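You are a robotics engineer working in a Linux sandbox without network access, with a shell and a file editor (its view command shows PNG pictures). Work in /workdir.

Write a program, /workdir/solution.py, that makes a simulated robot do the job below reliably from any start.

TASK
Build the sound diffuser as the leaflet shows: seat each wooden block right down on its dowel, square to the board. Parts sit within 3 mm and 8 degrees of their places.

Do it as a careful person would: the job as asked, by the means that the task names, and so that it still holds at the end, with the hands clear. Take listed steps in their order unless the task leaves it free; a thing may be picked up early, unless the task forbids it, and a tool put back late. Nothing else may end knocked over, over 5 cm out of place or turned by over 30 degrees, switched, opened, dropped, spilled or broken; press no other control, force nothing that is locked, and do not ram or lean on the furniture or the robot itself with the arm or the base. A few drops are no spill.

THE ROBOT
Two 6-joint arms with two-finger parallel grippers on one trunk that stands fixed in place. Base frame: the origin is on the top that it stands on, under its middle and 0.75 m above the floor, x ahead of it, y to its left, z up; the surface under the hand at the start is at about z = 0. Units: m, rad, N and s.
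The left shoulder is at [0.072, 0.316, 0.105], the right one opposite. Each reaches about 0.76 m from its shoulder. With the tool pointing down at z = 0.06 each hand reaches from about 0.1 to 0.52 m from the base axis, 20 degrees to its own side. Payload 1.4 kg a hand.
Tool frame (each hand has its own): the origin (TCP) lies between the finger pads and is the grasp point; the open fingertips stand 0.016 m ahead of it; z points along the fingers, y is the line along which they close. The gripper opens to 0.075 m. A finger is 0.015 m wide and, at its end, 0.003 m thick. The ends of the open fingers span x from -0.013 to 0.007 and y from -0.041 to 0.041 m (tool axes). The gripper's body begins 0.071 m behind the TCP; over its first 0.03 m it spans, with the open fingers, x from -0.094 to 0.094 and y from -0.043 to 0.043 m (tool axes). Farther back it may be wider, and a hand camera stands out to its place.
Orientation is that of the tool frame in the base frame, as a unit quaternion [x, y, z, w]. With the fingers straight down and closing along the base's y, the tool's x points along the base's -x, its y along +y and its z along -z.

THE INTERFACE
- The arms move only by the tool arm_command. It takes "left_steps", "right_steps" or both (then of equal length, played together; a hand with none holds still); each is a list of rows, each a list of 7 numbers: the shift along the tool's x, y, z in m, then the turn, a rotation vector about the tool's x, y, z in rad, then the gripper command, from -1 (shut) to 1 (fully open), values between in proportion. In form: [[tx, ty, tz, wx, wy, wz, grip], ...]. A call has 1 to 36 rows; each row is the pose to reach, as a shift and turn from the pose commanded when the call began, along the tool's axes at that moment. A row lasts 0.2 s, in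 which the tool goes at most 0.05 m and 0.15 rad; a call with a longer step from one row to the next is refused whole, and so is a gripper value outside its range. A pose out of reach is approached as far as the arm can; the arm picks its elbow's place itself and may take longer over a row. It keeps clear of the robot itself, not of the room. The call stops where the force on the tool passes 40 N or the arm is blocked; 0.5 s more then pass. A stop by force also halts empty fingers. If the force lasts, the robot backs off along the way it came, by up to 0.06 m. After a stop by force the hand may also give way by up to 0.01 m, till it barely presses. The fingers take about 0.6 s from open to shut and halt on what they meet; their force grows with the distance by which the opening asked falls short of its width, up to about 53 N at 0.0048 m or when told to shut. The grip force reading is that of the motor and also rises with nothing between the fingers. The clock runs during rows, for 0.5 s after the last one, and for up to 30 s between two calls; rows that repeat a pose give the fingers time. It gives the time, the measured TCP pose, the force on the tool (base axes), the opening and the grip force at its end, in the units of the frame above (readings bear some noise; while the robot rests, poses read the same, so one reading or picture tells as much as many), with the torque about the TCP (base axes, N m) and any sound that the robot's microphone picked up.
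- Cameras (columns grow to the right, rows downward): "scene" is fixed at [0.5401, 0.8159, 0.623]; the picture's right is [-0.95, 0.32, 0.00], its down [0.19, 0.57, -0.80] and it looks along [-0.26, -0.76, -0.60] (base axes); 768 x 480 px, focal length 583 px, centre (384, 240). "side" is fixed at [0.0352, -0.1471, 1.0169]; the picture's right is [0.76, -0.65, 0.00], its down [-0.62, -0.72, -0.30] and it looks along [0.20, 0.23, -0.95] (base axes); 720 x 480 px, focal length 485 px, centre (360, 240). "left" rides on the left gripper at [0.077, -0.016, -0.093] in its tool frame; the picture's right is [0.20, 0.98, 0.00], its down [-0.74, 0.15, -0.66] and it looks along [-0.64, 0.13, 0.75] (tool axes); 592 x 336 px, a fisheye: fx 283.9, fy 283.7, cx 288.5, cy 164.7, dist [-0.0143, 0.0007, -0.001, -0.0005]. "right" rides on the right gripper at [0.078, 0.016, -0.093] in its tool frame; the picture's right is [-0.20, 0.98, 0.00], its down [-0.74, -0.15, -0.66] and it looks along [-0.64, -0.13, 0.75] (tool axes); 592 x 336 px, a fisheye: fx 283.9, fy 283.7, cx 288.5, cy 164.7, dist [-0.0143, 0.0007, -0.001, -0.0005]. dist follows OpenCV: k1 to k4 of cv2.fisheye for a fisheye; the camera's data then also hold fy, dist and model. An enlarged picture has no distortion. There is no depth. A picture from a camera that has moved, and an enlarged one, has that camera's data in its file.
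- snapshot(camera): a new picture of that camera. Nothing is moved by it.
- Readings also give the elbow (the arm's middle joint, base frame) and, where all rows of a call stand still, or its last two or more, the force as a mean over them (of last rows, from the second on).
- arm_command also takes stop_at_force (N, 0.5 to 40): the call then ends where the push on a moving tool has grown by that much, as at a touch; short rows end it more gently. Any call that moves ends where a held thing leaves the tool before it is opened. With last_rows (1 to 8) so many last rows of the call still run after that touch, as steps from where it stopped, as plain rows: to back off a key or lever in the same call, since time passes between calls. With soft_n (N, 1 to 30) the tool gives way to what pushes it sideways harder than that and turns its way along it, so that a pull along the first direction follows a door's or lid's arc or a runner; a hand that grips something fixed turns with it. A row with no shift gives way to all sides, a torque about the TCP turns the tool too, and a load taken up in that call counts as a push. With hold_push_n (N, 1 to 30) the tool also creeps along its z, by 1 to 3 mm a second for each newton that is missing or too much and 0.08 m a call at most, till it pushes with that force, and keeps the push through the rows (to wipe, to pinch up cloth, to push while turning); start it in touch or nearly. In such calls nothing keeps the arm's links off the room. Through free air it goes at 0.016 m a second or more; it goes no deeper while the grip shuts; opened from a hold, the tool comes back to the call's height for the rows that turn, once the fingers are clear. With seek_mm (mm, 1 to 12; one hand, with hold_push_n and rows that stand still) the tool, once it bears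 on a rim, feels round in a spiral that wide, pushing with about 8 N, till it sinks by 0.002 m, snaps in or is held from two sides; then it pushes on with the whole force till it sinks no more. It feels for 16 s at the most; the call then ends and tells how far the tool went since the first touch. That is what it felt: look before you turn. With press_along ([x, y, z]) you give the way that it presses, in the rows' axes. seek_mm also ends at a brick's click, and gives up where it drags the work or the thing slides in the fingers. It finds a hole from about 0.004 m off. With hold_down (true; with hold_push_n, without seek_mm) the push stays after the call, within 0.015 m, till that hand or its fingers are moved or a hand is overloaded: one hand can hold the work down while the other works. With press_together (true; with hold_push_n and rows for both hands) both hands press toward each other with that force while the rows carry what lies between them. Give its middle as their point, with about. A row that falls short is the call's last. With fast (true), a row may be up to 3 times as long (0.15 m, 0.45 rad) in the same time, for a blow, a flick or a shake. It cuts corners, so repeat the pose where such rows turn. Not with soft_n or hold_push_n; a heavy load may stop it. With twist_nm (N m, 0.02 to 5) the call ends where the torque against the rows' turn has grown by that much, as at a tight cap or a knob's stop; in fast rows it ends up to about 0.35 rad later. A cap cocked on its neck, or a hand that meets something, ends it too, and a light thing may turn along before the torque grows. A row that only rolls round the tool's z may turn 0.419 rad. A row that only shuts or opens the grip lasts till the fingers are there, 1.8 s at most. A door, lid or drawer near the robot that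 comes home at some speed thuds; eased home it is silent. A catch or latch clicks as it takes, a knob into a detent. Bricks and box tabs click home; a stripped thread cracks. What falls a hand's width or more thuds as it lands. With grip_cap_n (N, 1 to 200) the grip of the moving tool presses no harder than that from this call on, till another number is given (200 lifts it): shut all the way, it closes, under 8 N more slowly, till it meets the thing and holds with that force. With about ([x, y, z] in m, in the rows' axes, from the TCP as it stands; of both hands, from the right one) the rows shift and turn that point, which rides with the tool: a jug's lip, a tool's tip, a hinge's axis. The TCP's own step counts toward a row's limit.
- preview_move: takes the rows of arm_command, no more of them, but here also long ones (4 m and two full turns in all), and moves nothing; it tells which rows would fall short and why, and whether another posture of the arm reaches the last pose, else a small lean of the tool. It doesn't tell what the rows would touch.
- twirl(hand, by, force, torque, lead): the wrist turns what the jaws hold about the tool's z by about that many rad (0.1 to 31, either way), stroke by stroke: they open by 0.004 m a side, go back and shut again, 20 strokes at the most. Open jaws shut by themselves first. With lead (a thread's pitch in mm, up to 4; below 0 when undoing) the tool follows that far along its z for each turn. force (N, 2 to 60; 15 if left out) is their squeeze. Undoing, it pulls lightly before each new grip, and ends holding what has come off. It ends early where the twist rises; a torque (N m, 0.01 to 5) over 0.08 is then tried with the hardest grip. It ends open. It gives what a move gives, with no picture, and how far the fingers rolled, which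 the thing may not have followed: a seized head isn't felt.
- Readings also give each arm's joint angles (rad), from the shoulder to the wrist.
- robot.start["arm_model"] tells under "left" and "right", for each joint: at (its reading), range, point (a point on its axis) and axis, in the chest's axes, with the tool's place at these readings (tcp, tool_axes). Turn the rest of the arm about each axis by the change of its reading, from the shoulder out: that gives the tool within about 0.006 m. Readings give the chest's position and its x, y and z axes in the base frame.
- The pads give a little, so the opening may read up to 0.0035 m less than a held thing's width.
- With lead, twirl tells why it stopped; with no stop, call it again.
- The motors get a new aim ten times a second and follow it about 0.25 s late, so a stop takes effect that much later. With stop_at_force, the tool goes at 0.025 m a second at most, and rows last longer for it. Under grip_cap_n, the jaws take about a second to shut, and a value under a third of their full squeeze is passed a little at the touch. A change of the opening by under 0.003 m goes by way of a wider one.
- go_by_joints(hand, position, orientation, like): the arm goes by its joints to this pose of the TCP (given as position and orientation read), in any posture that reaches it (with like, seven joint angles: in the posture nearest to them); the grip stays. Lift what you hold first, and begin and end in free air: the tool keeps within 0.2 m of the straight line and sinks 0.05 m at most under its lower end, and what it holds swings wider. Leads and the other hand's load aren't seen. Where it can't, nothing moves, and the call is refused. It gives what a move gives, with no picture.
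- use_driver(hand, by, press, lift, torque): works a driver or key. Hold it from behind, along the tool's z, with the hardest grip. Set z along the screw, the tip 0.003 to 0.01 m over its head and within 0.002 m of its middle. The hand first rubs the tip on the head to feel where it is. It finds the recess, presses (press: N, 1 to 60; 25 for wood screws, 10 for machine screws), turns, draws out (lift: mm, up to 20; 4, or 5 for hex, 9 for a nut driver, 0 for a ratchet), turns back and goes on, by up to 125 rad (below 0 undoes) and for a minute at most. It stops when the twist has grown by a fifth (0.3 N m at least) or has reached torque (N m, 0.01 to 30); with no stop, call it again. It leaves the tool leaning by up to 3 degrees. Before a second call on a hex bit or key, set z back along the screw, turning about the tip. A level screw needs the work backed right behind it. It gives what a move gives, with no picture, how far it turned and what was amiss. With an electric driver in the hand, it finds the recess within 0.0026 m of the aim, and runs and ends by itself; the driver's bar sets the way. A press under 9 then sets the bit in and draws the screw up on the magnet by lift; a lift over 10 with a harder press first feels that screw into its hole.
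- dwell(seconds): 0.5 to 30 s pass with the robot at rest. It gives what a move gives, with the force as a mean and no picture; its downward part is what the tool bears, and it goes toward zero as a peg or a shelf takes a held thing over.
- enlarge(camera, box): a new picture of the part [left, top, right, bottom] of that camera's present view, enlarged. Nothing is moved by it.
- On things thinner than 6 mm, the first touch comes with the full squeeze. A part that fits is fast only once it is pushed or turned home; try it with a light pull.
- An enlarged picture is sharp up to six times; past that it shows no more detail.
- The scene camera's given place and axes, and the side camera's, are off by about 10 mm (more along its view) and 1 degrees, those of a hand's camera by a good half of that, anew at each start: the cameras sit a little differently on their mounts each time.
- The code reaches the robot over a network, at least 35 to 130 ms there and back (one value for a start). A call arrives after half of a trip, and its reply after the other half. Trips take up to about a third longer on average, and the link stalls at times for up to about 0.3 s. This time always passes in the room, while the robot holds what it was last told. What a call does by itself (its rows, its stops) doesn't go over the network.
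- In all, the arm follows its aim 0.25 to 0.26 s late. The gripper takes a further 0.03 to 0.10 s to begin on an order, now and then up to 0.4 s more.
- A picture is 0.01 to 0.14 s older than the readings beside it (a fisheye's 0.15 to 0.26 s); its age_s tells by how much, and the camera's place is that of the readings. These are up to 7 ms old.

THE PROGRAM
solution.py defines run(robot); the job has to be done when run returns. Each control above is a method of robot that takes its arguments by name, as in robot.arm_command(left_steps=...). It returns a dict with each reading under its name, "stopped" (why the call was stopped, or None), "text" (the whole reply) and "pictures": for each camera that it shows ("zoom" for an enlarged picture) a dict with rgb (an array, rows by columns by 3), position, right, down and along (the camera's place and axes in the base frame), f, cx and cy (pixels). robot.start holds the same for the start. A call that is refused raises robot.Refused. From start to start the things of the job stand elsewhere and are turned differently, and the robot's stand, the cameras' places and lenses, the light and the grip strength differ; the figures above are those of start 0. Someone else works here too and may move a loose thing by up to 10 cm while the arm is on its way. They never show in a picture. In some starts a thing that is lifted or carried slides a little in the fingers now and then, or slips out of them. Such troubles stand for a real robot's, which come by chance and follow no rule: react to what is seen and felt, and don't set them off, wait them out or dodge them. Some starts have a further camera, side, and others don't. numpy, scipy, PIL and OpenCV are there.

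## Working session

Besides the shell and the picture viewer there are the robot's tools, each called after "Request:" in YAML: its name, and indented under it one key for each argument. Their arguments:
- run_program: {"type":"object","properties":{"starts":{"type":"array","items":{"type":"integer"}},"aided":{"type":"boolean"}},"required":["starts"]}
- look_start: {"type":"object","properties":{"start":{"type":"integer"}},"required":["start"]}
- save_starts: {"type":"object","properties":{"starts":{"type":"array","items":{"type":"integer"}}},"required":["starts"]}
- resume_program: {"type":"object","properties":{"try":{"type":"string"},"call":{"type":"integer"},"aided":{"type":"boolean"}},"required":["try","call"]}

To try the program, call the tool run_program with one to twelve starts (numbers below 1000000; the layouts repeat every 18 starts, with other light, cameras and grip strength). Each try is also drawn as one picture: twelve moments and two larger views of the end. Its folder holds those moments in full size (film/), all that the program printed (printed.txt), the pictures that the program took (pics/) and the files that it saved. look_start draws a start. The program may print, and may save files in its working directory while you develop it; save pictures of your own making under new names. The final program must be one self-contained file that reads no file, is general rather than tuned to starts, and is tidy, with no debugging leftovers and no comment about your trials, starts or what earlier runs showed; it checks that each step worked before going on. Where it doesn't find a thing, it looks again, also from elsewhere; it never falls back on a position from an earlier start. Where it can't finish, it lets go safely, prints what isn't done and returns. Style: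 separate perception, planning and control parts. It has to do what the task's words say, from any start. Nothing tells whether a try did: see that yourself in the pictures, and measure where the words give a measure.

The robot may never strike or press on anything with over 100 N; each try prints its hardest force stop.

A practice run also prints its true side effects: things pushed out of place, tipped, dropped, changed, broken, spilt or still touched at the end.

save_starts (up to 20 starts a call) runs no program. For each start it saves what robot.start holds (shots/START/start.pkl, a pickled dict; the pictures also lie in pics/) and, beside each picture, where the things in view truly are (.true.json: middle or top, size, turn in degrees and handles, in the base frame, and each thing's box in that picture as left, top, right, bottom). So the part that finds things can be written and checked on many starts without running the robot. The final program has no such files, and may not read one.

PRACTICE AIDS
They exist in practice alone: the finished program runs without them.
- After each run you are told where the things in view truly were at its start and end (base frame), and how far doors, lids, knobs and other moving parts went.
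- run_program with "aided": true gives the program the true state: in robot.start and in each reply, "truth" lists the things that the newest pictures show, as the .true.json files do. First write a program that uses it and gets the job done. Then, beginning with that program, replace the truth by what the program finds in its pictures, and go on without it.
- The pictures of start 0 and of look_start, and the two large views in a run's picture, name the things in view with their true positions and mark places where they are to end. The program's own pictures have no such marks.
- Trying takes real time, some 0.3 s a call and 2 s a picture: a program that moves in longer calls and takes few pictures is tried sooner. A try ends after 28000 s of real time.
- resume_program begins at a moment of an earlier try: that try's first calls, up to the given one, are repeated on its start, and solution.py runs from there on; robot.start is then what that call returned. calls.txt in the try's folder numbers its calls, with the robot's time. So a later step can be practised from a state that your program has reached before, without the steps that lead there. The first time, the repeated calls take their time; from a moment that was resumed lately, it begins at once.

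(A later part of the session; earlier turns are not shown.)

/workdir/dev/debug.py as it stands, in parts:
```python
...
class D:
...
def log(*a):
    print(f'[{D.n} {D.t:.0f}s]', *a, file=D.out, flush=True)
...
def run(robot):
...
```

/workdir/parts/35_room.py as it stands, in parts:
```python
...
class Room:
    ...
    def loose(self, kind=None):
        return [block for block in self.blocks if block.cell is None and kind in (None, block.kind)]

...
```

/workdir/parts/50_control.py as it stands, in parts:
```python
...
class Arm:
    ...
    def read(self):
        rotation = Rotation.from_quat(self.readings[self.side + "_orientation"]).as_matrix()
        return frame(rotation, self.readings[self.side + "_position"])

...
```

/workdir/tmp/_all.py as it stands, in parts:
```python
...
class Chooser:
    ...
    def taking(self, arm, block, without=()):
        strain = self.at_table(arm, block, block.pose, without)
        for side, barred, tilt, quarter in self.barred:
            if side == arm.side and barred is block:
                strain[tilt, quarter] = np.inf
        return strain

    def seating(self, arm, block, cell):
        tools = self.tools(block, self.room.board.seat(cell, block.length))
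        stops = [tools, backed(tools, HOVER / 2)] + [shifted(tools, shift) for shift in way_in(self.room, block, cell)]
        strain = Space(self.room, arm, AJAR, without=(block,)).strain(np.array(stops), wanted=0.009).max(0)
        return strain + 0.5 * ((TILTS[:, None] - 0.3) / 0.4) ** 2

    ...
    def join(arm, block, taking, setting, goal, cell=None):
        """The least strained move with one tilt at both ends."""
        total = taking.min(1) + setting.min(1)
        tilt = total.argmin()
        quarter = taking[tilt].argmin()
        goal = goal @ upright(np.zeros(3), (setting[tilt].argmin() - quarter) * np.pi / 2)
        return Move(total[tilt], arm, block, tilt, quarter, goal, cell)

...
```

```bash
cd /workdir && cat parts/60_job.py dev/debug.py dev/lib.py dev/show.py
```

```text
# ======================================================================================
# The job
# ======================================================================================


class Eyes:
    """Takes pictures, locates them in the room and learns from them."""

    def __init__(self, robot, room, arms):
        self.robot, self.room, self.arms = robot, room, arms
        self.fixed = {name: picture for name, picture in robot.start["pictures"].items() if name not in SIDES}
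        self.tones, self.corrections = {}, {}

    def hand_view(self, arm):
        reply = self.robot.snapshot(camera=arm.side)
        arm.readings.update(reply)
        view = arm.view_of(reply["pictures"][arm.side])
        view.mask_balls(arm.other.balls(), 0.015)
        return view

    def fixed_view(self, name, points):
        """A picture from a fixed camera, enlarged to some points; or None if it does not see them."""
        whole = View(self.fixed[name])
        pixels = whole.project(points)
        pixels = pixels[whole.shows(pixels)]
        if len(pixels) < 2:
            return None
        zoom = np.clip((whole.size / (np.ptp(pixels, axis=0) + 30)).min(), 1, 6)
        corner = np.clip((pixels.min(0) + pixels.max(0) - whole.size / zoom) / 2, 0, whole.size * (1 - 1 / zoom))
        box = np.r_[corner, corner + whole.size / zoom].astype(int).tolist()
        view = View(self.robot.enlarge(camera=name, box=box)["pictures"]["zoom"])
        view.pose = self.corrections.get(name, np.eye(4)) @ view.given
        for arm in self.arms:
            view.mask_balls(arm.balls(), 0.015)
        return view

    def locate_hand(self, arm, view, read, start=None):
        """Locate a hand's view that was taken at this reading, and teach the arm's calibration."""
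        before = arm.calibration.arrive(arm.linkage.solve(read))
        tool = arm.calibration.true(read)
        believed = tool @ arm.mount
        to_camera = lever(believed[:3, 3] - tool[:3, 3])
        view.pose = believed if start is None else start
        after = self.room.locate(view, to_camera @ before @ to_camera.T, believed)
        if after is None and start is None:
            align(view, self.room.bodies(), np.clip(3 * np.sqrt(np.diag(before)[3:].max()), 0.03, 0.12))
            after = self.room.locate(view, to_camera @ before @ to_camera.T, believed)
        if after is None:
            view.pose = believed
            return False
        back = np.linalg.inv(to_camera)
        arm.calibration.learn(before, back @ after @ back.T, twist_between(tool, view.pose @ inverse(arm.mount)))
        return True

    def fit_load(self, arm, view, spread, reaches):
        """The grip as a view of the hand shows it, and the share of the block's edges that bear it out."""
        block, tool = arm.held, view.pose @ inverse(arm.mount)
        block.pose = tool @ inverse(arm.first_grip)
        to_block = lever(block.pose[:3, 3] - carry(tool, PAD)) @ block_diag(tool[:3, :3], tool[:3, :3])
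        edges = fit(view, [block], {block: to_block @ spread @ to_block.T}, self.room.bodies(), reaches)
        count, share = edges.support()
        return inverse(block.pose) @ tool, share * (count > 15)

    def measure_load(self, arm, view):
        """Bring the grip up to date, seeing whether the block has slid in the fingers, and mask the block."""
        grip, share = self.fit_load(arm, view, doubt([0.0004, 0.0008, 0.0004], [0.5, 0.25, 0.5]), (4, 2.5))
        if share < 0.85:
            tries = [self.fit_load(arm, view, doubt([size, 0.0008, size], [0.5, 1000 * size, 0.5]), reaches)
                     for size, reaches in ((0.003, (8, 4, 2.5)), (0.01, (30, 20, 12, 7, 4, 2.5)))]
            slid, better = max(tries, key=lambda result: result[1])
            if better > max(share + 0.15, 0.65):
                arm.first_grip, grip, share = slid, slid, better
        if share > 0.5:
            arm.grip = grip
        arm.held.pose = view.pose @ inverse(arm.mount) @ inverse(arm.grip)
        view.mask(view.local(carry(arm.held.pose, box_corners(arm.held.half))), 4)
        return share > 0.5

    def look(self, arm):
        """One picture from a hand: its load, its own place and the blocks in sight are brought up to date."""
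        view = self.hand_view(arm)
        classify(view, self.tones[arm.side])
        if arm.held is not None:
            self.measure_load(arm, view)
        located = self.locate_hand(arm, view, arm.read)
        self.room.review(view)
        return view if located else None

    def glance(self, points):
        """Check the blocks round some points with the fixed cameras."""
        for name in self.corrections:
            view = self.fixed_view(name, points)
            if view is not None:
                classify(view, self.tones[name])
                self.room.locate(view, doubt(0.002, 0.15), reaches=(5, 2.5))
                self.room.review(view)

    def take_in(self, fixed_views, hand_views):
        """Build the room from the survey: lists of (camera, view) and of (arm, reading, view)."""
        named = fixed_views + [(arm.side, view) for arm, _, view in hand_views]
        for name in {name for name, _ in named}:
            self.tones[name] = table_tone([view for camera, view in named if camera == name])
        for name, view in named:
            classify(view, self.tones[name])
        boards = {view: find_board(view) for _, view in named}
        boards = {view: pose for view, pose in boards.items() if pose is not None}
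        if not boards:
            return False
        if self.room.board is None:
            x, y, yaw = np.median([[*pose[:2, 3], yaw_of(pose)] for pose in boards.values()], axis=0)
            self.room.board = Board(upright([x, y, 0], yaw))
        starts = {view: self.room.board.pose @ inverse(pose) @ view.given for view, pose in boards.items()}
        located = []
        for arm, read, view in sorted(hand_views, key=lambda entry: entry[2] not in starts):
            if self.locate_hand(arm, view, read, starts.get(view)) or any(
                    other is arm and seen in starts for other, _, seen in hand_views):
                located.append(view)
        for name, view in sorted(fixed_views, key=lambda entry: entry[1] not in starts):
            believed = self.corrections.get(name, np.eye(4)) @ view.given
            view.pose = starts.get(view, believed)
            if view in starts and self.room.locate(view, doubt(0.015, 1.5), believed) is not None:
                self.corrections[name] = view.pose @ inverse(view.given)
            if name in self.corrections:
                located.append(view)
        self.room.collect(sorted(located, key=lambda view: view.fisheye is not None))
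        for name, view in fixed_views:
            if name in self.corrections:
                self.corrections[name] = view.pose @ inverse(view.given)
        for arm, read, view in hand_views:
            self.locate_hand(arm, view, read, view.pose)
        return True


class Job:
    def __init__(self, robot):
        readings = dict(robot.start)
        self.arms = [Arm(robot, side, readings) for side in SIDES]
        self.arms[0].other, self.arms[1].other = self.arms[::-1]
        self.room = Room()
        self.eyes = Eyes(robot, self.room, self.arms)
        self.chooser = Chooser(self.room, self.arms)

    # ---- Getting about

    def space(self, arm):
        return Space(self.room, arm, max(arm.opening, arm.asked_opening), arm.held, arm.grip)

    def go(self, arm, posture):
        route = self.space(arm).route(arm.angles, posture)
        if route is None:
            raise Setback(f"no free way for the {arm.side} arm")
        arm.follow(route)

    def go_to(self, arm, tool):
        self.go(arm, arm.linkage.solve(arm.calibration.read(tool)))

    def park(self, arm):
        heading = 0.9 * SIDES[arm.side]
        rest = arm.linkage.solve(pointing([*arm.linkage.base + 0.2 * np.array([np.cos(heading), np.sin(heading)]), 0.25],
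                                          heading, 0.6))
        if norm(arm.angles - rest) > 0.1:
            self.go(arm, rest)

    # ---- Looking round

    def survey(self):
        for arm in self.arms:
            arm.asked_opening = OPEN
            outward = unit(np.r_[arm.read[:2, 3] - arm.linkage.base, 0])
            arm.slide(nudged(arm.pose, np.r_[UP * 0.07, np.cross(outward, UP) * 0.45]), pace=0.02)
            self.park(arm)
        area = table_grid(0.04, (0.06, 0.58, -0.42, 0.56)).reshape(-1, 3) + UP * 0.03
        fixed_views = [(name, self.eyes.fixed_view(name, part)) for name in self.eyes.fixed
                       for part in (area, area[area[:, 1] > -0.08], area[area[:, 1] < 0.22])]
        hand_views = []
        for arm in self.arms:
            mine = area[area[:, 1] * SIDES[arm.side] > -0.25]
            taken = []
            for posture in sorted(viewpoints(self.room, arm, mine, 5)[0], key=lambda angles: angles[5]):
                self.go(arm, posture)
                taken.append((arm.read, self.eyes.hand_view(arm).picture))
            mount = find_mount([picture for _, picture in taken], arm.mount, arm.opening)
            if mount is None:
                raise Setback(f"the {arm.side} camera does not show its fingers")
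            arm.mount = mount
            self.park(arm)
            hand_views += [(arm, read, arm.view_of(picture)) for read, picture in taken]
        self.eyes.take_in([(name, view) for name, view in fixed_views if view is not None], hand_views)

    def search(self):
        """Look for the lost blocks: with the fixed cameras, then from above with each hand."""
        ring = np.array([[x, y, 0.02] for x in np.arange(-0.12, 0.13, 0.04) for y in np.arange(-0.12, 0.13, 0.04)])
        for block in self.room.blocks:
            points = block.pose[:3, 3] * [1, 1, 0] + ring
            if block.lost:
                self.eyes.glance(points)
            for arm in sorted(self.arms, key=lambda arm: norm(arm.linkage.base - block.pose[:2, 3])):
                for posture in viewpoints(self.room, arm, points, 3)[0] if block.lost else []:
                    if block.lost:
                        self.park(arm.other)
                        self.go(arm, posture)
                        self.eyes.look(arm)

    # ---- Taking and setting down

    def take(self, move):
        arm, block = move.arm, move.block
        planned = block.pose
        self.park(arm.other)
        arm.asked_opening = OPEN
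        self.go_to(arm, backed(planned @ move.grip, HOVER))
        for distance in (0.55 * HOVER, 0.0, None):
            block.doubt = doubt([0.003, 0.003, 1e-5], [1e-3, 1e-3, 4])
            self.eyes.look(arm)
            twist = twist_between(planned, block.pose)
            if block.lost or norm(twist[:3]) > 0.012 or norm(twist[3:]) > 0.15:
                raise Setback(f"the {block.kind} block is not where it was")
            if distance is not None and arm.slide(backed(block.pose @ move.grip, distance), stop_at_force=15):
                self.chooser.barred.add(move.key)
                raise Setback(f"the {arm.side} hand met something beside the {block.kind} block")
        arm.settle(block.pose @ move.grip, 0.0012)
        arm.set_opening(0.0)
        if not arm.grips:
            raise Setback(f"the {arm.side} hand did not get the {block.kind} block")
        self.room.blocks.remove(block)
        arm.held, arm.grip = block, inverse(block.pose) @ arm.pose
        arm.first_grip = arm.grip = shifted(arm.grip, -arm.grip[:3, 1] * (arm.grip[:3, 1] @ arm.grip[:3, 3]))
        self.eyes.look(arm)
        arm.first_grip = arm.grip
        arm.slide(shifted(arm.pose, UP * LIFT))

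    def line_up(self, arm, pose):
        """Bring the held block's foot to where it is in this pose, until a picture shows it there."""
        foot = -UP * arm.held.length / 2
        for _ in range(3):
            arm.settle(pose @ arm.grip, 0.0007, carry(inverse(arm.grip), foot))
            self.eyes.look(arm)
            if arm.miss(pose @ arm.grip, carry(inverse(arm.grip), foot)) < 0.0009:
                return

    def lower(self, arm, pose, pace):
        """Lower the held block to a pose, or till it meets something. Gives how far above it that leaves it."""
        arm.slide(pose @ arm.grip, pace, stop_at_force=15)
        return (arm.pose @ inverse(arm.grip))[2, 3] - pose[2, 3]

    def seat(self, move):
        arm, goal = move.arm, move.goal
        gate, beside, over = way_in(self.room, move.block, move.cell)
        self.go_to(arm, shifted(goal, gate) @ arm.grip)
        self.eyes.look(arm)
        arm.settle(shifted(goal, gate) @ arm.grip, 0.003)
        if self.lower(arm, shifted(goal, beside), 0.005) > 0.006:
            raise Setback(f"the {move.block.kind} block met something on its way in")
        for trial in (0, 0), (0, 0), (1, 0), (-1, 0), (0, 1), (0, -1):
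            aside = 0.0015 * np.array([*trial, 0])
            self.line_up(arm, shifted(goal, over + aside))
            if over[2] > DOWEL_CLEAR + 0.001:
                if self.lower(arm, shifted(goal, UP * DOWEL_CLEAR + aside), 0.004) > over[2] - DOWEL_CLEAR - 0.008:
                    continue
                over = UP * DOWEL_CLEAR
                self.line_up(arm, shifted(goal, over + aside))
            left = self.lower(arm, shifted(goal, aside - UP * 0.004), 0.002) - 0.004
            if 0.0015 < left < 0.011:
                left = self.lower(arm, shifted(goal, -UP * 0.005), 0.002) - 0.005
            if left < 0.0015:
                return self.let_go(arm, move.cell)
        raise Setback(f"the {move.block.kind} block does not go onto its dowel")

    def put_down(self, move):
        arm, goal = move.arm, move.goal
        self.go_to(arm, shifted(goal, UP * LIFT) @ arm.grip)
        self.eyes.look(arm)
        arm.slide(shifted(goal, UP * 0.005) @ arm.grip)
        arm.settle(shifted(goal, UP * 0.004) @ arm.grip, 0.0015)
        self.lower(arm, shifted(goal, -UP * 0.002), 0.002)
        self.let_go(arm)

    def let_go(self, arm, cell=None):
        arm.relax()
        block = arm.held
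        block.pose, block.cell = arm.pose @ inverse(arm.grip), cell
        if cell is None:
            block.pose, block.doubt = upright([*block.foot[:2], block.length / 2], yaw_of(block.pose)), STANDING
        else:
            square = yaw_of(block.pose) - yaw_of(self.room.board.pose)
            block.pose = self.room.board.seat(cell, block.length) @ upright(np.zeros(3), square)
            block.doubt = doubt([0.0005, 0.0005, 0.001], [0.3, 0.3, 2])
        arm.held = None
        self.room.blocks.append(block)
        arm.set_opening(AJAR)
        arm.slide(backed(arm.pose, 0.7 * HOVER))
        self.eyes.look(arm)

    # ---- The whole

    def recover(self):
        """Get the hands clear and empty after a setback."""
        for arm in self.arms:
            block = arm.held
            if block is not None and not arm.grips:
                arm.held = None
                block.pose = upright([*(arm.pose @ inverse(arm.grip))[:2, 3], block.length / 2])
                block.lost, block.doubt = True, STANDING
                self.room.blocks.append(block)
            if arm.held is None:
                if arm.asked_opening < AJAR:
                    arm.set_opening(AJAR)
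                if self.space(arm).clearances(arm.angles[None])[0][0] < 0.012:
                    arm.slide(backed(arm.pose, 0.7 * HOVER))
            else:
                raise Setback("cannot put back yet")

    def build(self):
        for _ in range(40):
            kind = next((kind for kind in LENGTHS if self.room.loose(kind)), None)
            if kind is None:
                return
            try:
                self.search()
                move = self.chooser.next_move(kind)
                if move is None:
                    print("no move")
                    return
                self.take(move)
                (self.put_down if move.cell is None else self.seat)(move)
            except Setback as setback:
                print(setback)
                self.recover()


def run(robot):
    job = Job(robot)
    job.survey()
    job.build()
    for arm in job.arms:
        job.park(arm)


# ---------------------------------------------------------------- development hooks
import os, pickle, time, traceback
np.set_printoptions(precision=1, suppress=True, linewidth=220)
class D:
    out = None; n = 0; pics = 0; rec = []; job = None; dir = '.'; draw = True; t = 0; truth = None
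def log(*a):
    print(f'[{D.n} {D.t:.0f}s]', *a, file=D.out, flush=True)
def mm(tw): return np.r_[tw[:3] * 1000, np.degrees(tw[3:])]
def overlay(view, edges, k=2):
    im = (255 * (view.rgb[..., ::-1] / 255) ** .6).astype(np.uint8)
    im[view.masked] = im[view.masked] * .75 + np.array([40, 0, 0])
    im = cv2.resize(im, None, fx=k, fy=k, interpolation=cv2.INTER_CUBIC)
    for px, ok in edges:
        for p, o in zip(px, ok):
            cv2.circle(im, tuple(np.rint(((p + .5) * k - .5) * 8).astype(int).tolist()), 9, (0, 255, 0) if o else (255, 0, 255), -1, cv2.LINE_AA, 3)
    return im
def marks(e):
    if not len(e.owner): return np.zeros((0, 2)), []
    e.search(3); _, g, w = e.misses(1.3)
    return e.seen()[1], (abs(g) < 1.3) & (w > 0)
def save(view, tag):
    if not D.draw: return
    room = D.job.room
    es = getattr(view, 'marks', []) + ([marks(Edges(view, room.bodies()))] if room.board else [])
    im = overlay(view, es, 2 if view.fisheye is not None else 1.5)
    cv2.putText(im, tag, (5, 20), 0, .7, (0, 255, 255), 2)
    cv2.imwrite(f'{D.dir}/dbg/{tag}.jpg', im)
class Recorder:
    def __init__(s, robot): s.robot = robot; s.start = robot.start; s.Refused = robot.Refused
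    def __getattr__(s, name):
        def call(**k):
            r = getattr(s.robot, name)(**k); D.n += 1; D.t = r.get('time', D.t); D.truth = r.get('truth', D.truth)
            D.rec.append((name, k, r)); watch()
            if name == 'arm_command':
                h = 'left' if 'left_steps' in k else 'right'; rows = k[h + '_steps']
                o = {a: b for a, b in k.items() if 'steps' not in a}
                if o or r['stopped'] or VERBOSE:
                    log('   cmd', h[0], len(rows), mm(np.array(rows[-1][:6])), o, 'F', np.array(r[h + '_force']), 'w %.1f' % (1000 * r[h + '_grip_width']), r['stopped'] or '', *[l for l in r['text'].split('\n') if 'sound' in l.lower() or 'heard' in l.lower()])
            return r
        return call
VERBOSE = False
def wrap(cls, name, after=None, before=None):
    f = getattr(cls, name)
    def g(self, *a, **k):
        c = before(self, *a, **k) if before else None
        r = f(self, *a, **k)
        if after: after(self, r, c, *a, **k)
        return r
    setattr(cls, name, g)
def where(b):
    p = inverse(D.job.room.board.pose) @ b.pose; f = carry(p, -UP * b.length / 2)
    c = min(CELLS, key=lambda c: norm(CELLS[c] - f[:2]))
    ang = np.degrees([p[0, 2], p[1, 2], off_square(yaw_of(p))])
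    if norm(CELLS[c] - f[:2]) < .025: return f'{b.kind}@{c} {(f - [*CELLS[c], BOARD_TOP]) * 1000} {ang}'
    return f'{b.kind} {b.foot * 1000} {ang}'
def after_look(eyes, r, c, arm, *a, **k):
    save(D.view, f'{D.n:03d}')
    log('look', arm.side[0], 'ok' if r is not None else 'UNLOCATED', 'moved', mm(twist_between(c, arm.pose)), where(arm.held) if arm.held else '', 'lost:' + str([b.kind for b in eyes.room.blocks if b.lost]) if any(b.lost for b in eyes.room.blocks) else '')
def after_load(eyes, r, c, arm, view):
    b = arm.held
    m = view.masked; view.masked = c[1]
    view.marks = [marks(Edges(view, [b], eyes.room.bodies()))]; view.masked = m
    log('   load', r, len(view.marks[0][1]), '%.2f' % np.mean(view.marks[0][1]) if len(view.marks[0][1]) else '', 'change', mm(twist_between(inverse(c[0]), inverse(arm.grip))), 'vs plan', mm(twist_between(inverse(D.move.grip), inverse(arm.grip))))
def keep_view(eyes, r, c, *a): D.view = r
def keep_job(job, r, c, *a): D.job = job
wrap(Job, '__init__', keep_job)
wrap(Eyes, 'hand_view', keep_view)
wrap(Eyes, 'look', after_look, lambda eyes, arm, *a, **k: arm.pose)
wrap(Eyes, 'measure_load', after_load, lambda eyes, arm, view: (arm.grip, view.masked.copy()))
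def before_take(job, m):
    D.move = m; log('=== TAKE', m.arm.side, where(m.block), 'tilt %.0f' % np.degrees(TILTS[m.key[2]]), 'to', m.cell or m.goal[:2, 3] * 1000, 'strain %.1f' % m.strain, 'heading %.0f' % np.degrees(yaw_of(m.goal @ m.grip @ frame(FINGERS_DOWN))))
wrap(Job, 'take', None, before_take)
wrap(Job, 'seat', lambda job, r, c, m: log('--- SEATED', where(m.block)), lambda job, m: log('--- seat', [x * 1000 for x in way_in(job.room, m.block, m.cell)]))
def after_in(eyes, r, c, fixed, hand):
    for i, v in enumerate([v for _, v in fixed] + [v for _, _, v in hand]): save(v, f's{D.n:03d}_{i:02d}')
    room = eyes.room
    log('board', room.board.pose[:3, 3] * 1000, 'yaw %.2f' % np.degrees(yaw_of(room.board.pose)), 'blocks', len(room.blocks), 'missing', room.missing(), 'fixed', list(eyes.corrections))
    for arm in eyes.arms: log(arm.side, 'mount', (arm.mount - inverse(frame(Rotation.from_quat(D.start[arm.side + '_orientation']).as_matrix(), D.start[arm.side + '_position'])) @ View(arm.first_picture).given)[:3, 3] * 1000, 'joints', np.degrees(arm.calibration.causes[:10]), 'base', arm.calibration.causes[10:13] * 1000, 'tool', arm.calibration.causes[16:19] * 1000)
    h = (room.clutter.field <= 0).sum(2)[::-1, ::-1]
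    im = cv2.cvtColor(cv2.resize((h * 16).clip(0, 255).astype(np.uint8), None, fx=8, fy=8, interpolation=cv2.INTER_NEAREST), cv2.COLOR_GRAY2BGR)
    for b in room.bodies():
        p = carry(b.pose, box_corners(b.half))[:, :2]
        cv2.polylines(im, [cv2.convexHull(np.column_stack([(WORK_AREA[3] - .005 - p[:, 1]) * 800, (WORK_AREA[1] - .005 - p[:, 0]) * 800]).astype(np.int32))], True, (0, 200, 0))
    cv2.imwrite(f'{D.dir}/dbg/clutter.jpg', im)
wrap(Eyes, 'take_in', after_in)
def print(*a, **k):
    if 'file' in k: return __import__('builtins').print(*a, **k)
    log('!!!', *a); __import__('builtins').print(D.n, *a)
def watch():
    for t in D.truth or []:
        if 'centre' not in t: continue
        key = t['name']; c = np.array(t['centre']); known = D.places.setdefault(key, [])
        held = [a for a in D.job.arms if a.held is not None and norm(a.pose[:3, 3] - c) < .1] if D.job else []
        if not held and all(norm(c - k) > .003 for k in known):
            known.append(c); log('   truth', key, c * 1000, 'yaw', t.get('yaw'), 'tilt', t.get('tilt'))
D.places = {}
_run = run
def run(robot):
    os.makedirs(D.dir + '/dbg', exist_ok=True); D.out = open(D.dir + '/log.txt', 'w'); D.start = robot.start
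    t = time.time()
    try:
        _run(Recorder(robot))
    except Exception:
        log(traceback.format_exc()); print(traceback.format_exc()[-300:])
    finally:
        if D.job and D.job.room.board:
            for b in D.job.room.blocks: log('END', where(b), 'LOST' * b.lost)
        log('real time', round(time.time() - t), 'cpu', round(time.process_time()))
        if D.dir == '.': pickle.dump((robot.start, D.rec), open('rec.pkl', 'wb'))
import glob,sys,pickle,json,os,time
_src=''.join(open(f).read() for f in sorted(glob.glob('/workdir/parts/*.py')))
open('/workdir/tmp/_all.py','w').write(_src)
exec(compile(_src,'/workdir/tmp/_all.py','exec'))
np.set_printoptions(precision=3,suppress=True,linewidth=200)
YB=[.18,-.02,-.02,.08,.08,.08,.08,.18,.13,.13,.08,.08,.08,.03,.08,-.12,.08,-.02]
def truth_of(n):
    i=n%18; seen={}
    for c in ['side','scene','left','right']:
        for t in json.load(open(f'/workdir/shots/{i}/pics/000_{c}.true.json'))['things']:
            if 'wooden' in t['name']: seen[tuple(t['centre'])]=t
    bl=[Block(t['name'].split()[0],upright([*t['centre'][:2],t['size'][2]/2],np.radians(t['yaw']))) for t in seen.values()]
    return Board(upright([.32 if i==13 else .37,YB[i],0])),bl
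def draw(view,edges,k=1,gamma=.7):
    im=(255*(view.rgb[...,::-1]/255)**gamma).astype(np.uint8)
    im=cv2.resize(im,None,fx=k,fy=k,interpolation=cv2.INTER_CUBIC)
    for e in (edges if isinstance(edges,list) else [edges]):
        if not len(e.owner): continue
        px=e.seen()[1]
        ok=np.ones(len(px),bool)
        if hasattr(e,'found'):
            _,g,w=e.misses(1.3); ok=(abs(g)<1.3)&(w>0)
        for p,o in zip(px,ok): cv2.circle(im,tuple(np.rint(((p+.5)*k-.5)*8).astype(int).tolist()),8,(0,255,0) if o else (255,0,255),-1,cv2.LINE_AA,3)
    return im
def sheet(ims,n,path='/workdir/tmp/a.png',size=None):
    h=max(i.shape[0] for i in ims); w=max(i.shape[1] for i in ims)
    out=np.zeros((-(-len(ims)//n)*h,n*w,3),np.uint8)
    for k,i in enumerate(ims): out[k//n*h:k//n*h+i.shape[0],k%n*w:k%n*w+i.shape[1]]=i
    if size: out=cv2.resize(out,None,fx=size,fy=size,interpolation=cv2.INTER_AREA)
    cv2.imwrite(path,out)
import sys,cv2,glob,numpy as np
# show.py RUN tag tag ... [-n cols] [-s scale] [-c x0,y0,x1,y1]
a=sys.argv[1:]; o={'-n':2,'-s':.75,'-c':None}
for k in list(o):
    if k in a: i=a.index(k); o[k]=a[i+1]; del a[i:i+2]
ims=[]; run=None
for t in a:
    if 'start' in t or '/' in t: run=t if '/' in t else 'runs/'+t; continue
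    for f in sorted(glob.glob(f'/workdir/{run}/dbg/{t}.jpg')):
        im=cv2.imread(f)
        if o['-c']: x0,y0,x1,y1=map(int,o['-c'].split(',')); im=im[y0:y1,x0:x1].copy(); cv2.putText(im,t,(5,20),0,.7,(0,255,255),2)
        ims.append(im)
n=int(o['-n']); h=max(i.shape[0] for i in ims); w=max(i.shape[1] for i in ims)
out=np.zeros((-(-len(ims)//n)*h,n*w,3),np.uint8)
for k,i in enumerate(ims): out[k//n*h:k//n*h+i.shape[0],k%n*w:k%n*w+i.shape[1]]=i
s=float(o['-s']); cv2.imwrite('/workdir/tmp/a.png',cv2.resize(out,None,fx=s,fy=s,interpolation=cv2.INTER_AREA)); print(len(ims))
```

```bash
cd /workdir && ls runs | tail -30 && cat runs/009_start33/log.txt | grep -v truth | tail -80 && cat tmp/plan.py && ls tmp | head -100
```

```text
002_start1
003_start2
004_start2
005_start2
006_start105
006_start2
006_start21
006_start40
006_start59
006_start78
007_start19
007_start6
008_start19
009_start18
009_start20
009_start22
009_start23
009_start25
009_start26
009_start27
009_start28
009_start29
009_start31
009_start33
009_start35
[293 645s] look r ok moved [ 0.1 -0.2 -0.1  0.1  0.  -0. ] long@(3, 1) [-0.  -0.1 20.1] [0.  0.2 0.1] 
[294 649s]    cmd r 15 [ 4.3  1.  23.7 -0.1 -0.1  0.1] {'stop_at_force': 15} F [-1.2 -0.8  7.5] w 39.1 
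[298 654s] look r ok moved [ 0.4 -0.3  0.1 -0.1  0.  -0.1]  
[298 654s] --- SEATED long@(3, 1) [ 0.   0.1 -0.3] [-0.   0.   0.4]
[298 654s] === TAKE right longest [ 424.8 -289.3    0. ] [-0.   0.  42.5] tilt 18 to (0, 2) strain 0.0 heading 1
[300 658s] look r ok moved [ 0.1  0.5 -0.3  0.1 -0.   0.1]  
[301 661s]    cmd r 4 [-0.8 -1.7 22.2  0.4 -0.1  1. ] {'stop_at_force': 15} F [-0.7  0.2  1.5] w 58.2 
[302 661s] look r ok moved [ 0.2 -0.6 -0.   0.1  0.1 -0. ]  
[303 664s]    cmd r 5 [-0.4 -0.2 28.6  0.3 -0.   0.2] {'stop_at_force': 15} F [ 1.8 -1.   0.1] w 58.2 
[304 664s] look r ok moved [ 0.2 -0.4 -0.3  0.   0.  -0. ]  
[306 666s]    load True 90 1.00 change [-0.  -0.2  0.1  0.2 -0.1 -0.1] vs plan [-0.4 -0.2 -1.2  0.4 -0.1 -0.1]
[306 666s] look r ok moved [-0.   0.1 -0.  -0.  -0.   0. ] longest [ 424.8 -289.1   -0.1] [-0.2  0.1 41. ] 
[307 668s] --- seat [array([ 12.2, -11.8,  35.7]), array([ 4.1, -3.9, 20.7]), array([ 0. ,  0. , 20.7])]
[309 673s]    load True 75 0.96 change [ 0.1 -0.1  0.  -0.1  0.   0.1] vs plan [-0.3 -0.3 -1.2  0.3 -0.1 -0. ]
[309 673s] look r ok moved [-0.2  0.3  0.4 -0.  -0.1 -0. ] longest@(0, 2) [ 13.5 -12.6  37.6] [ 0.2 -0.3 -0.1] 
[310 676s]    cmd r 7 [13.9  9.4 13.7  0.2 -0.1 -0.2] {'stop_at_force': 15} F [3.4 1.4 0.1] w 39.3 
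[312 677s]    load True 47 0.96 change [ 0.  -0.2 -0.   0.4  0.   0. ] vs plan [-0.2 -0.4 -1.2  0.7 -0.1 -0. ]
[312 677s] look r ok moved [-0.2  0.3  0.  -0.   0.1  0. ] longest@(0, 2) [ 0.6 -0.6 20.6] [-0.1  0.3 -0. ] 
[313 683s]    cmd r 15 [ 7.5  0.5 23.5 -0.3  0.1  0.1] {'stop_at_force': 15} F [4.4 2.  7.5] w 39.3 
[317 688s] look r ok moved [ 0.1 -0.2  0.1  0.   0.  -0. ]  
[317 688s] --- SEATED longest@(0, 2) [-0.  0.  0.] [-0.   0.2  0.2]
[317 688s] === TAKE right longest [424.6 164.6   0. ] [ -0.   -0.  -27.4] tilt 41 to (2, 1) strain 1.5 heading 1
[319 694s] look r ok moved [-0.5  0.2 -0.5 -0.1 -0.1  0. ]  
[320 697s]    cmd r 4 [ 1.9  1.6 23.4 -0.5  0.   0. ] {'stop_at_force': 15} F [-3.  -4.5 -1.4] w 58.4 
[321 697s] look r ok moved [ 0.1 -0.   0.  -0.  -0.1  0. ]  
[322 700s]    cmd r 5 [-2.2  0.2 27.2  0.1 -0.1  0.3] {'stop_at_force': 15} F [-3.2 -4.5 -1.6] w 58.4 
[323 700s] look r ok moved [ 0.   0.1 -0.1  0.1  0.   0. ]  
[325 702s]    load True 66 0.98 change [-0.1 -0.7 -0.1  0.2  0.2 -0.3] vs plan [ 0.7 -0.7 -1.1  0.9  0.5  0.1]
[325 702s] look r ok moved [-0.   0.1 -0.   0.  -0.1 -0. ] longest [424.  163.9   0.1] [ -0.2   0.3 -28.3] 
[326 704s] --- seat [array([11.8, 12.2, 75.7]), array([ 3.9,  4.1, 60.7]), array([ 0. ,  0. , 60.7])]
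[328 709s]    load True 66 0.97 change [ 0.  -0.2  0.1  0.2  0.1 -0.2] vs plan [ 0.7 -0.8 -1.   1.1  0.6 -0.1]
[328 709s] look r ok moved [-0.8  0.7 -0.  -0.1  0.3  0.2] longest@(2, 1) [ 9.1 12.4 73.8] [0.6 0.2 0.2] 
[330 713s]    cmd r 6 [15.5 -7.5  6.1  0.1 -0.3 -0.1] {'stop_at_force': 15} F [2.1 2.  1. ] w 39.3 
[334 718s]    load True 85 0.99 change [ 0.   0.2 -0.1 -0.3  0.1  0.3] vs plan [ 0.7 -0.7 -1.1  0.8  0.6  0.1]
[334 718s] look r ok moved [ 0.1 -0.6  0.  -0.  -0.  -0.1] longest@(2, 1) [ 0.4  0.8 60.9] [-0.1 -0.3 -0.1] 
[335 722s]    cmd r 13 [26.9  1.8 29.8  0.1  0.2 -0.3] {'stop_at_force': 15} F [-0.9  1.  -1.8] w 39.3 
[338 724s]    load True 40 0.80 change [ 0.1 -0.   0.1  0.1 -0.1 -0. ] vs plan [ 0.9 -0.7 -0.9  0.9  0.5  0.1]
[338 724s] look r ok moved [ 0.1 -0.2 -0.   0.1 -0.   0. ] longest@(2, 1) [-0.3 -0.1 20.9] [ 0.   0.  -0.1] 
[339 729s]    cmd r 15 [16.2  1.3 18.7 -0.   0.  -0.1] {'stop_at_force': 15} F [-0.4  1.1  5.9] w 39.3 
[343 734s] look r ok moved [ 0.1 -0.3  0.  -0.  -0.  -0.1]  
[343 734s] --- SEATED longest@(2, 1) [ 0.   0.  -0.1] [0.  0.1 0.1]
[343 734s] === TAKE left longest [497.3  83.1   0. ] [ -0.    0.  -18.3] tilt 26 to [220.  30.] strain 2.5 heading 0
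[348 752s] look l ok moved [-0.5  0.4  0.4  0.  -0.1 -0. ]  
[349 755s]    cmd l 5 [-1.2 -0.7 24.4  0.1  0.4  0.2] {'stop_at_force': 15} F [-0.5 -1.   1.5] w 58.2 
[350 755s] look l ok moved [-0.6 -0.6 -0.  -0.1 -0.  -0.1]  
[351 758s]    cmd l 5 [-0.7  0.3 28.7  0.1  0.1 -0.2] {'stop_at_force': 15} F [-3.7  1.3  0. ] w 58.2 
[352 758s] look l ok moved [-0.3 -0.5 -0.1 -0.  -0.1 -0. ]  
[354 760s]    load True 68 0.97 change [ 0.1 -0.1 -0.3  0.2  0.2 -0.3] vs plan [ 0.5 -0.1 -1.7  0.3  0.2 -0.4]
[354 760s] look l ok moved [ 0.1 -0.1 -0.1  0.   0.   0. ] longest [497.1  82.9   0.2] [  0.3   0.2 -18.2] 
[357 767s]    load True 66 1.00 change [ 1.  -0.2  2.4  0.1 -0.2 -0. ] vs plan [ 1.4 -0.3  0.7  0.3  0.  -0.4]
[357 767s] look l ok moved [ 0.9  0.6 -0.4  0.1  0.2  0.1] longest [219.8  28.6  22.9] [-0.   0.3 -1.2] 
[360 773s]    cmd l 6 [ 2.4 -0.5  6.2  0.1  0.1  0.1] {'stop_at_force': 15} F [-1.5  0.6  1.8] w 39.3 
[364 777s] look l ok moved [-0.1  0.1  0.   0.   0.1  0.1]  
[364 777s] === TAKE left longest [221.   28.6  -0. ] [ 0.  -0.  -0.8] tilt 18 to [200. -90.] strain 2.3 heading -90
[366 784s] look l ok moved [-0.1 -0.6  0.7  0.1 -0.2 -0.2]  
[367 787s]    cmd l 5 [-1.4 -0.7 25.6  0.6 -0.3  0.6] {'stop_at_force': 15} F [0.8 0.6 1.1] w 58.2 
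[368 787s] look l ok moved [ 0.7  0.2 -0.   0.  -0.   0.2]  
[369 790s]    cmd l 5 [-2.1  0.6 27.4 -0.3 -0.2 -0. ] {'stop_at_force': 15} F [1.  1.4 1.7] w 58.2 
[370 790s] look l ok moved [ 0.2  0.1  0.1 -0.   0.   0. ]  
[372 792s]    load True 76 0.97 change [-0.1  0.3 -0.  -0.2  0.2 -0. ] vs plan [ 0.7  0.3 -0.8 -0.4  0.4  0.1]
[372 792s] look l ok moved [ 0.1 -0.1 -0.  -0.  -0.  -0. ] longest [221.   28.    0.1] [-0.2 -0.2 -1.2] 
[375 797s]    load True 76 0.91 change [-0.  -0.   0.1 -0.   0.1  0. ] vs plan [ 0.6  0.3 -0.7 -0.4  0.5  0.1]
[375 797s] look l ok moved [-0.1 -0.1 -0.4 -0.  -0.1 -0.1] longest [199.8 -88.5  25.6] [-0.3 -0.  -1. ] 
[377 802s]    cmd l 6 [ 2.3 -1.1  6.8  0.2 -0.2  0.1] {'stop_at_force': 15} F [ 0.3 -1.2  4.6] w 39.3 
[381 807s] look l ok moved [-0.8 -0.2 -0.2  0.1  0.1 -0.1]  
[381 807s] !!! no move
[383 818s] END short@(1, 1) [ 0.1 -0.1  0.1] [ 0.2 -0.1 -0.1] 
[383 818s] END short@(2, 2) [ 0.2 -0.  -0. ] [ 0.   0.2 -0.1] 
[383 818s] END short@(3, 0) [ 0.2 -0.1  0.3] [ 0.   0.1 -0. ] 
[383 818s] END medium@(0, 1) [-0.2 -0.   0.1] [0.1 0.1 0.4] 
[383 818s] END medium@(2, 0) [ 0.2 -0.3  0.2] [ 0.   0.2 -0.3] 
[383 818s] END medium@(3, 3) [ 0.1  0.1 -0. ] [-0.1 -0.1  0.7] 
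[383 818s] END long@(0, 0) [ 0.1 -0.   0.1] [0.1 0.  0.1] 
[383 818s] END long@(1, 2) [-0.1 -0.2  0.2] [0.1 0.2 1.4] 
[383 818s] END long@(2, 3) [ 0.2 -0.1 -0. ] [ 0.2 -0.2  0.3] 
[383 818s] END long@(3, 1) [-0.1  0.3  0.3] [ 0.  -0.1  0.2] 
[383 818s] END longest@(0, 2) [ 0.  -0.   0.3] [0.1 0.1 0.1] 
[383 818s] END longest@(2, 1) [ 0.2 -0.   0.3] [ 0.2 -0.   0.4] 
[383 818s] END longest [199.9 -89.8  -0. ] [ 0.  -0.  -0.9] 
[383 818s] real time 1727 cpu 158
import sys; sys.path.insert(0,'/workdir/dev')
from lib import *
class R: pass
def setpose(arm,tool):
    arm.readings[arm.side+'_position']=tool[:3,3]; arm.readings[arm.side+'_orientation']=Rotation.from_matrix(tool[:3,:3]).as_quat()
for n in map(int,sys.argv[1:]):
    r=R(); r.start=pickle.load(open(f'/workdir/shots/{n}/start.pkl','rb'))
    t0=time.time(); job=Job(r); room=job.room
    room.board,room.blocks=truth_of(n); room.clutter.free[:]=True
    yb=room.board.pose[1,3]; xb=room.board.pose[0,3]
    P=room.clutter.places
    for x,y,rad,h in ((.08,-.375,.03,.065),(.04,-.465,.03,.07),(-.09,-.465,.015,.03),(.03,-.58,.07,.13)):
        room.clutter.free[(np.hypot(P[...,0]-xb-x,P[...,1]-yb-y)<rad)&(P[...,2]<h)]=False
    room.clutter.free[(P[...,0]>xb+.14+.5*P[...,2])&(P[...,1]<yb+.15)&(P[...,2]<.15)]=False
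    room.clutter.settle(room.bodies())
    def park(arm):
        h=.9*SIDES[arm.side]; setpose(arm,pointing([*arm.linkage.base+.2*np.array([np.cos(h),np.sin(h)]),.25],h,.6)); arm.readings[arm.side+'_grip_width']=OPEN; arm.asked_opening=OPEN
    for a in job.arms: park(a)
    out=[]; worst=1
    for kind in LENGTHS:
        for _ in range(12):
            if not room.loose(kind): break
            m=job.chooser.next_move(kind)
            if m is None: out.append('NONE'); break
            a=m.arm; park(a.other); b=m.block
            def route(tool):
                global worst
                sp=job.space(a); q=sp.route(a.angles,a.linkage.solve(tool)); setpose(a,tool)
                if q is None: return 'X'
                qs=np.vstack([s+np.outer(np.linspace(0,1,20),e-s) for s,e in zip(q,q[1:])]); g=sp.clearances(qs)[0].min(); worst=min(worst,g)
                return str(len(q)-1)
            r1=route(backed(b.pose@m.grip,HOVER)); setpose(a,shifted(b.pose@m.grip,UP*LIFT))
            room.blocks.remove(b); a.held,a.grip=b,m.grip; a.readings[a.side+'_grip_width']=.04; a.asked_opening=0
            r2=route(shifted(m.goal,way_in(room,b,m.cell)[0] if m.cell else UP*LIFT)@m.grip)
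            b.pose,b.cell=m.goal,m.cell; room.blocks.append(b); a.held=None; setpose(a,backed(b.pose@m.grip,.7*HOVER)); a.readings[a.side+'_grip_width']=AJAR; a.asked_opening=OPEN
            out.append(f"{a.side[0]}{np.degrees(TILTS[m.key[2]]):.0f}{'' if m.cell else 'R'}:{m.strain:.1f}/{r1}{r2}")
    print(n,len(room.seated()),f'{time.time()-t0:.0f}s gap {worst*1000:.0f}',' '.join(out),len(job.arms[0].lookouts),flush=True)
_all.py
a.png
b.png
bak
boot.pkl
boot.py
col.pkl
col.py
det.py
err.py
exp1.py
fin.py
fine.py
g.py
geo.py
k.py
m.py
m2.py
m3.py
m4.py
p0.py
p1.txt
p2.txt
plan.py
scene0.png
scene1.png
scene2.png
side0.png
side1.png
side2.png
```

View /workdir/start0/pics/000_scene.png

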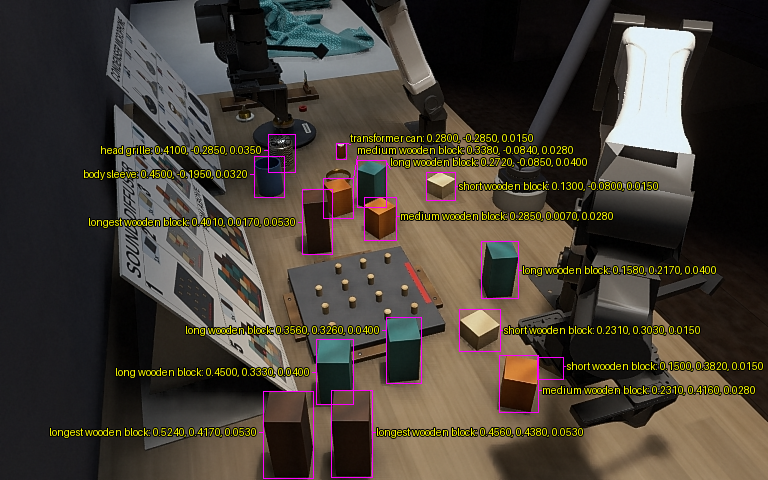

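```bash
cd /workdir && cat > dev/replay.py <<'EOF'
# replay.py RUN [upto] : runs the present parts on the recorded replies (by call order), logs to tmp/replay
import sys, pickle, os, glob, resource
sys.path.insert(0, '/workdir/dev')
src = ''.join(open(f).read() for f in sorted(glob.glob('/workdir/parts/*.py'))) + open('/workdir/dev/debug.py').read()
open('/workdir/tmp/_rep.py', 'w').write(src)
exec(compile(src, '/workdir/tmp/_rep.py', 'exec'))
class End(BaseException): pass
class Replay:
    class Refused(Exception): pass
    def __init__(s, run, upto=10**9):
        s.start, s.rec = pickle.load(open(f'/workdir/runs/{run}/rec.pkl', 'rb')); s.n = 0; s.upto = upto
    def __getattr__(s, name):
        def call(**k):
            if s.n >= min(len(s.rec), s.upto): raise End
            nm, kk, r = s.rec[s.n]
            if nm != name: log('DIVERGED', s.n, nm, name); raise End
            s.n += 1
            return r
        return call
def replay(run_name, upto=10**9, draw=False):
    D.dir = '/workdir/tmp/replay'; D.draw = draw; D.n = 0; D.rec = []
    try: run(Replay(run_name, upto))
    except End: pass
    return D.job
if __name__ == '__main__':
    replay(sys.argv[1], int(sys.argv[2]) if len(sys.argv) > 2 else 10**9, len(sys.argv) > 3)
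    sys.stdout.write(f'calls {D.n} peak MB {resource.getrusage(resource.RUSAGE_SELF).ru_maxrss/1024}\n')
EOF
ls -la runs/009_start33/ | head; cat > tmp/d33.py <<'EOF'
import sys; sys.path.insert(0,'/workdir/dev')
from replay import *
job=replay('009_start33',381)
import builtins; P=builtins.print
P(D.n, resource.getrusage(resource.RUSAGE_SELF).ru_maxrss/1024)
b=job.room.loose()[0]
for arm in job.arms:
    P(arm.side); P(job.chooser.taking(arm,b).T); P(job.chooser.seating(arm,b,(1,3)).T)
job.eyes.robot=None
for a in job.arms: a.robot=None
pickle.dump(job,open('/workdir/tmp/job33.pkl','wb'))
EOF
time python3 tmp/d33.py
```

```text
total 80880
drwxr-xr-x  5 agent agent     4096 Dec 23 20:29 .
drwxr-xr-x 27 agent agent     4096 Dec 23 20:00 ..
-rw-r--r--  1 agent agent     8675 Jan  1  1970 calls.txt
drwxr-xr-x  2 agent agent     4096 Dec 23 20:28 dbg
drwxr-xr-x  2 agent agent     4096 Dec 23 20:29 film
-rw-r--r--  1 agent agent  1602640 Jan  1  1970 film.png
-rw-r--r--  1 agent agent    28077 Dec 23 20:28 log.txt
drwxr-xr-x  2 agent agent    12288 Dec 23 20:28 pics
-rw-r--r--  1 agent agent       51 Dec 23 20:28 printed.txt
45 578.84375
left
[[2.1 1.3 0.7 0.4 inf inf inf inf inf inf]
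 [inf inf inf inf inf inf inf inf inf inf]
 [inf inf inf 0.3 0.1 0.  0.1 0.3 inf inf]
 [inf inf 2.  0.3 0.1 0.  0.1 0.3 inf inf]]
[[inf inf inf inf inf inf inf inf inf inf]
 [inf inf inf inf inf inf inf inf inf inf]
 [inf inf inf inf inf inf inf inf inf inf]
 [inf inf inf inf inf inf inf inf inf 0.9]]
right
[[inf inf inf inf 0.1 0.2 inf 1.2 inf inf]
 [2.1 1.3 0.7 0.3 0.2 inf inf inf inf inf]
 [inf inf inf inf inf inf inf inf inf inf]
 [inf inf inf 0.3 0.1 0.  0.1 0.3 inf inf]]
[[inf inf inf 0.3 0.1 0.  0.1 0.3 0.6 0.9]
 [inf 1.5 0.7 0.3 0.1 1.2 1.4 inf inf inf]
 [inf inf inf inf inf inf inf inf inf inf]
 [inf inf inf 0.3 0.1 0.1 inf inf inf inf]]
real	1m1.349s
user	1m3.591s
sys	0m0.499s
```

```bash
cd /workdir && cat tmp/replay/log.txt | tail -30; grep -v truth runs/009_start33/log.txt | head -30; diff <(cat parts/*.py dev/debug.py) solution.py | head
```

```text
[1 2s]    truth longest wooden block [422. 165.  53.] yaw -118.0 tilt 0
[1 2s]    truth longest wooden block [ 414. -287.   53.] yaw 42.0 tilt 0
[1 2s]    truth diffuser back board [ 370. -120.   17.] yaw -90.0 tilt 0
[1 2s]    truth body sleeve [ 450. -495.   32.] yaw -90.0 tilt 0
[1 2s]    truth trim ring [ 310. -495.    5.] yaw -90.0 tilt 0
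[2 7s]    truth red tape gun [164. 554.  29.] yaw 10.0 tilt 0
[4 13s]    truth transformer can [ 280. -585.   15.] yaw -90.0 tilt 0
[12 23s]    truth head grille [ 410. -585.   35.] yaw -90.0 tilt 0
[19 45s]    truth address label [385. 610.  75.] yaw -90.0 tilt 0
[30 86s]    truth diffuser leaflet [ 634. -150.  133.] yaw -90.0 tilt 0
[41 120s]    truth label feeder [411. 610.  38.] yaw -90.0 tilt 0
[44 131s] board [ 377.7 -122.5    0. ] yaw 0.98 blocks 13 missing [] fixed ['scene', 'side']
[44 131s] left mount [-1.1 -2.9 -1.2] joints [-0.7  0.6 -0.2 -2.4 -1.6  0.8 -0.3  0.3 -1.  -0.6] base [-10.4  -4.1   0.2] tool [-0.6 -0.2  1. ]
[44 131s] right mount [10.   5.3 -9.2] joints [ 0.3  0.2  0.  -1.7 -0.8  2.  -0.1  0.  -1.  -0.8] base [ 3.2 -8.9 -1.4] tool [ 0.1  0.2 -0. ]
[44 131s] === TAKE right short [ 253.3 -396.4    0. ] [ 0.   0.  24.7] tilt 18 to (1, 1) strain 0.1 heading 91
[45 166s] DIVERGED 45 arm_command snapshot
[45 166s] END short [290.8  51.1  -0. ] [ -0.    0.  -17.1] 
[45 166s] END long [407.5  66.1   0. ] [-0.   0.  -3.5] 
[45 166s] END long [204.8 -29.3   0. ] [ -0.    0.  -17.1] 
[45 166s] END long [ 214.9 -237.7    0. ] [-0.  -0.  12.5] 
[45 166s] END medium [320.  254.9  -0. ] [-0.  -0.  31.5] 
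[45 166s] END longest [424.8 164.3   0. ] [ -0.   -0.  -27.7] 
[45 166s] END short [131.5  81.2  -0. ] [ 0.  -0.  41.2] 
[45 166s] END longest [497.5  83.    0. ] [ -0.   -0.  -18.6] 
[45 166s] END longest [ 424.6 -289.3    0. ] [-0.  -0.  41.9] 
[45 166s] END short [ 253.3 -396.4    0. ] [ 0.   0.  24.7] 
[45 166s] END long [ 346.7 -356.1    0. ] [-0.  -0.  15.9] 
[45 166s] END medium [ 306.2 -286.5    0. ] [-0.   0.   3.6] 
[45 166s] END medium [ 362.1 -426.    -0. ] [-0.  -0.  19.8] 
[45 166s] real time 60 cpu 64
[44 131s] board [ 377.7 -122.5    0. ] yaw 0.98 blocks 13 missing [] fixed ['scene', 'side']
[44 131s] left mount [-1.1 -2.9 -1.2] joints [-0.7  0.6 -0.2 -2.4 -1.6  0.8 -0.3  0.3 -1.  -0.6] base [-10.4  -4.1   0.2] tool [-0.6 -0.2  1. ]
[44 131s] right mount [10.   5.3 -9.2] joints [ 0.3  0.2  0.  -1.7 -0.8  2.  -0.1  0.  -1.  -0.8] base [ 3.2 -8.9 -1.4] tool [ 0.1  0.2 -0. ]
[44 131s] === TAKE right short [290.8  51.1  -0. ] [ -0.    0.  -17.1] tilt 18 to (1, 1) strain 0.1 heading 91
[47 171s] look r ok moved [-0.2  0.2 -2.4 -0.1  0.1  0.1]  lost:['short']
[47 171s] !!! the short block is not where it was
[54 192s] look l ok moved [-0.5  0.5 -0.3  0.1  0.   0.1]  
[54 192s] === TAKE right short [199.5  63.7   0. ] [  0.  -0. -20.] tilt 18 to (1, 1) strain 0.1 heading 91
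[60 216s] look r ok moved [-0.2  0.5 -0.1 -0.2 -0.1  0. ]  
[61 218s]    cmd r 4 [ 0.7  1.  23.5 -0.3 -0.4 -0.8] {'stop_at_force': 15} F [1.5 2.9 0.1] w 58.0 
[62 218s] look r ok moved [ 0.  -0.  -0.2  0.   0.  -0. ]  
[63 221s]    cmd r 5 [-0.1 -2.4 25.9  0.1  0.  -0.4] {'stop_at_force': 15} F [ 0.9 -0.9  1.3] w 58.0 
[64 221s] look r ok moved [-0.1 -0.1  0.   0.   0.1 -0. ]  
[67 225s]    load True 52 0.85 change [-0.5 -0.  -0.4 -0.   0.2  0.3] vs plan [-0.2 -0.  -0.9  0.1  0.4  0.2]
[67 225s] look r ok moved [-0.3  0.1 -0.2  0.  -0.   0. ] short [199.9  64.3   0.5] [ -0.1   0.2 -19.3] 
[68 227s] --- seat [array([ 0. ,  0. , 35.7]), array([ 0. ,  0. , 20.7]), array([ 0. ,  0. , 20.7])]
[70 233s]    load True 54 0.94 change [ 0.5 -0.2  0.   0.  -0.1 -0.1] vs plan [ 0.3 -0.2 -0.9  0.2  0.3  0.1]
[70 233s] look r ok moved [-0.9  0.4 -0.1 -0.2 -0.1  0.1] short@(1, 1) [-0.3 -0.8 37.3] [-0.2 -0.5  0.4] 
[71 236s]    cmd r 6 [ 4.5 -1.3 15.8 -0.1  0.3  0.5] {'stop_at_force': 15} F [-0.3  0.4  0.9] w 39.3 
[73 237s]    load True 54 0.96 change [ 0.   0.1 -0.   0.1  0.   0.1] vs plan [ 0.3 -0.1 -0.9  0.3  0.3  0.2]
[73 237s] look r ok moved [ 0.6 -0.6 -0.   0.  -0.1 -0.1] short@(1, 1) [ 0.  -0.  20.6] [ 0.1  0.4 -0.3] 
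[74 242s]    cmd r 15 [ 6.8  0.5 23.6 -0.1 -0.3 -0.4] {'stop_at_force': 15} F [-1.2 -0.6  8. ] w 39.3 
[78 247s] look r ok moved [-0.6  0.8 -0.1 -0.   0.1  0.1]  
[78 247s] --- SEATED short@(1, 1) [ 0.1 -0.3 -0.1] [-0.1 -0.  -1.1]
[78 247s] === TAKE right short [ 253.3 -396.4    0. ] [ 0.   0.  24.7] tilt 18 to (2, 2) strain 0.1 heading 91
[81 256s] look r ok moved [ 0.1 -0.3 -0.8  0.2  0.3 -0. ]  
[82 258s]    cmd r 4 [ 1.   0.2 19.9  0.6  0.1  0.3] {'stop_at_force': 15} F [-1.1 -0.6  2.6] w 58.2 
[83 258s] look r ok moved [-0.  -0.8  0.4 -0.   0.1 -0.1]  
[84 261s]    cmd r 5 [ 0.1 -0.5 28.7  0.5  0.1 -0.1] {'stop_at_force': 15} F [-0.2  1.1  0.9] w 58.2 
[85 261s] look r ok moved [-0.1  0.5  0.1 -0.   0.   0. ]  
```

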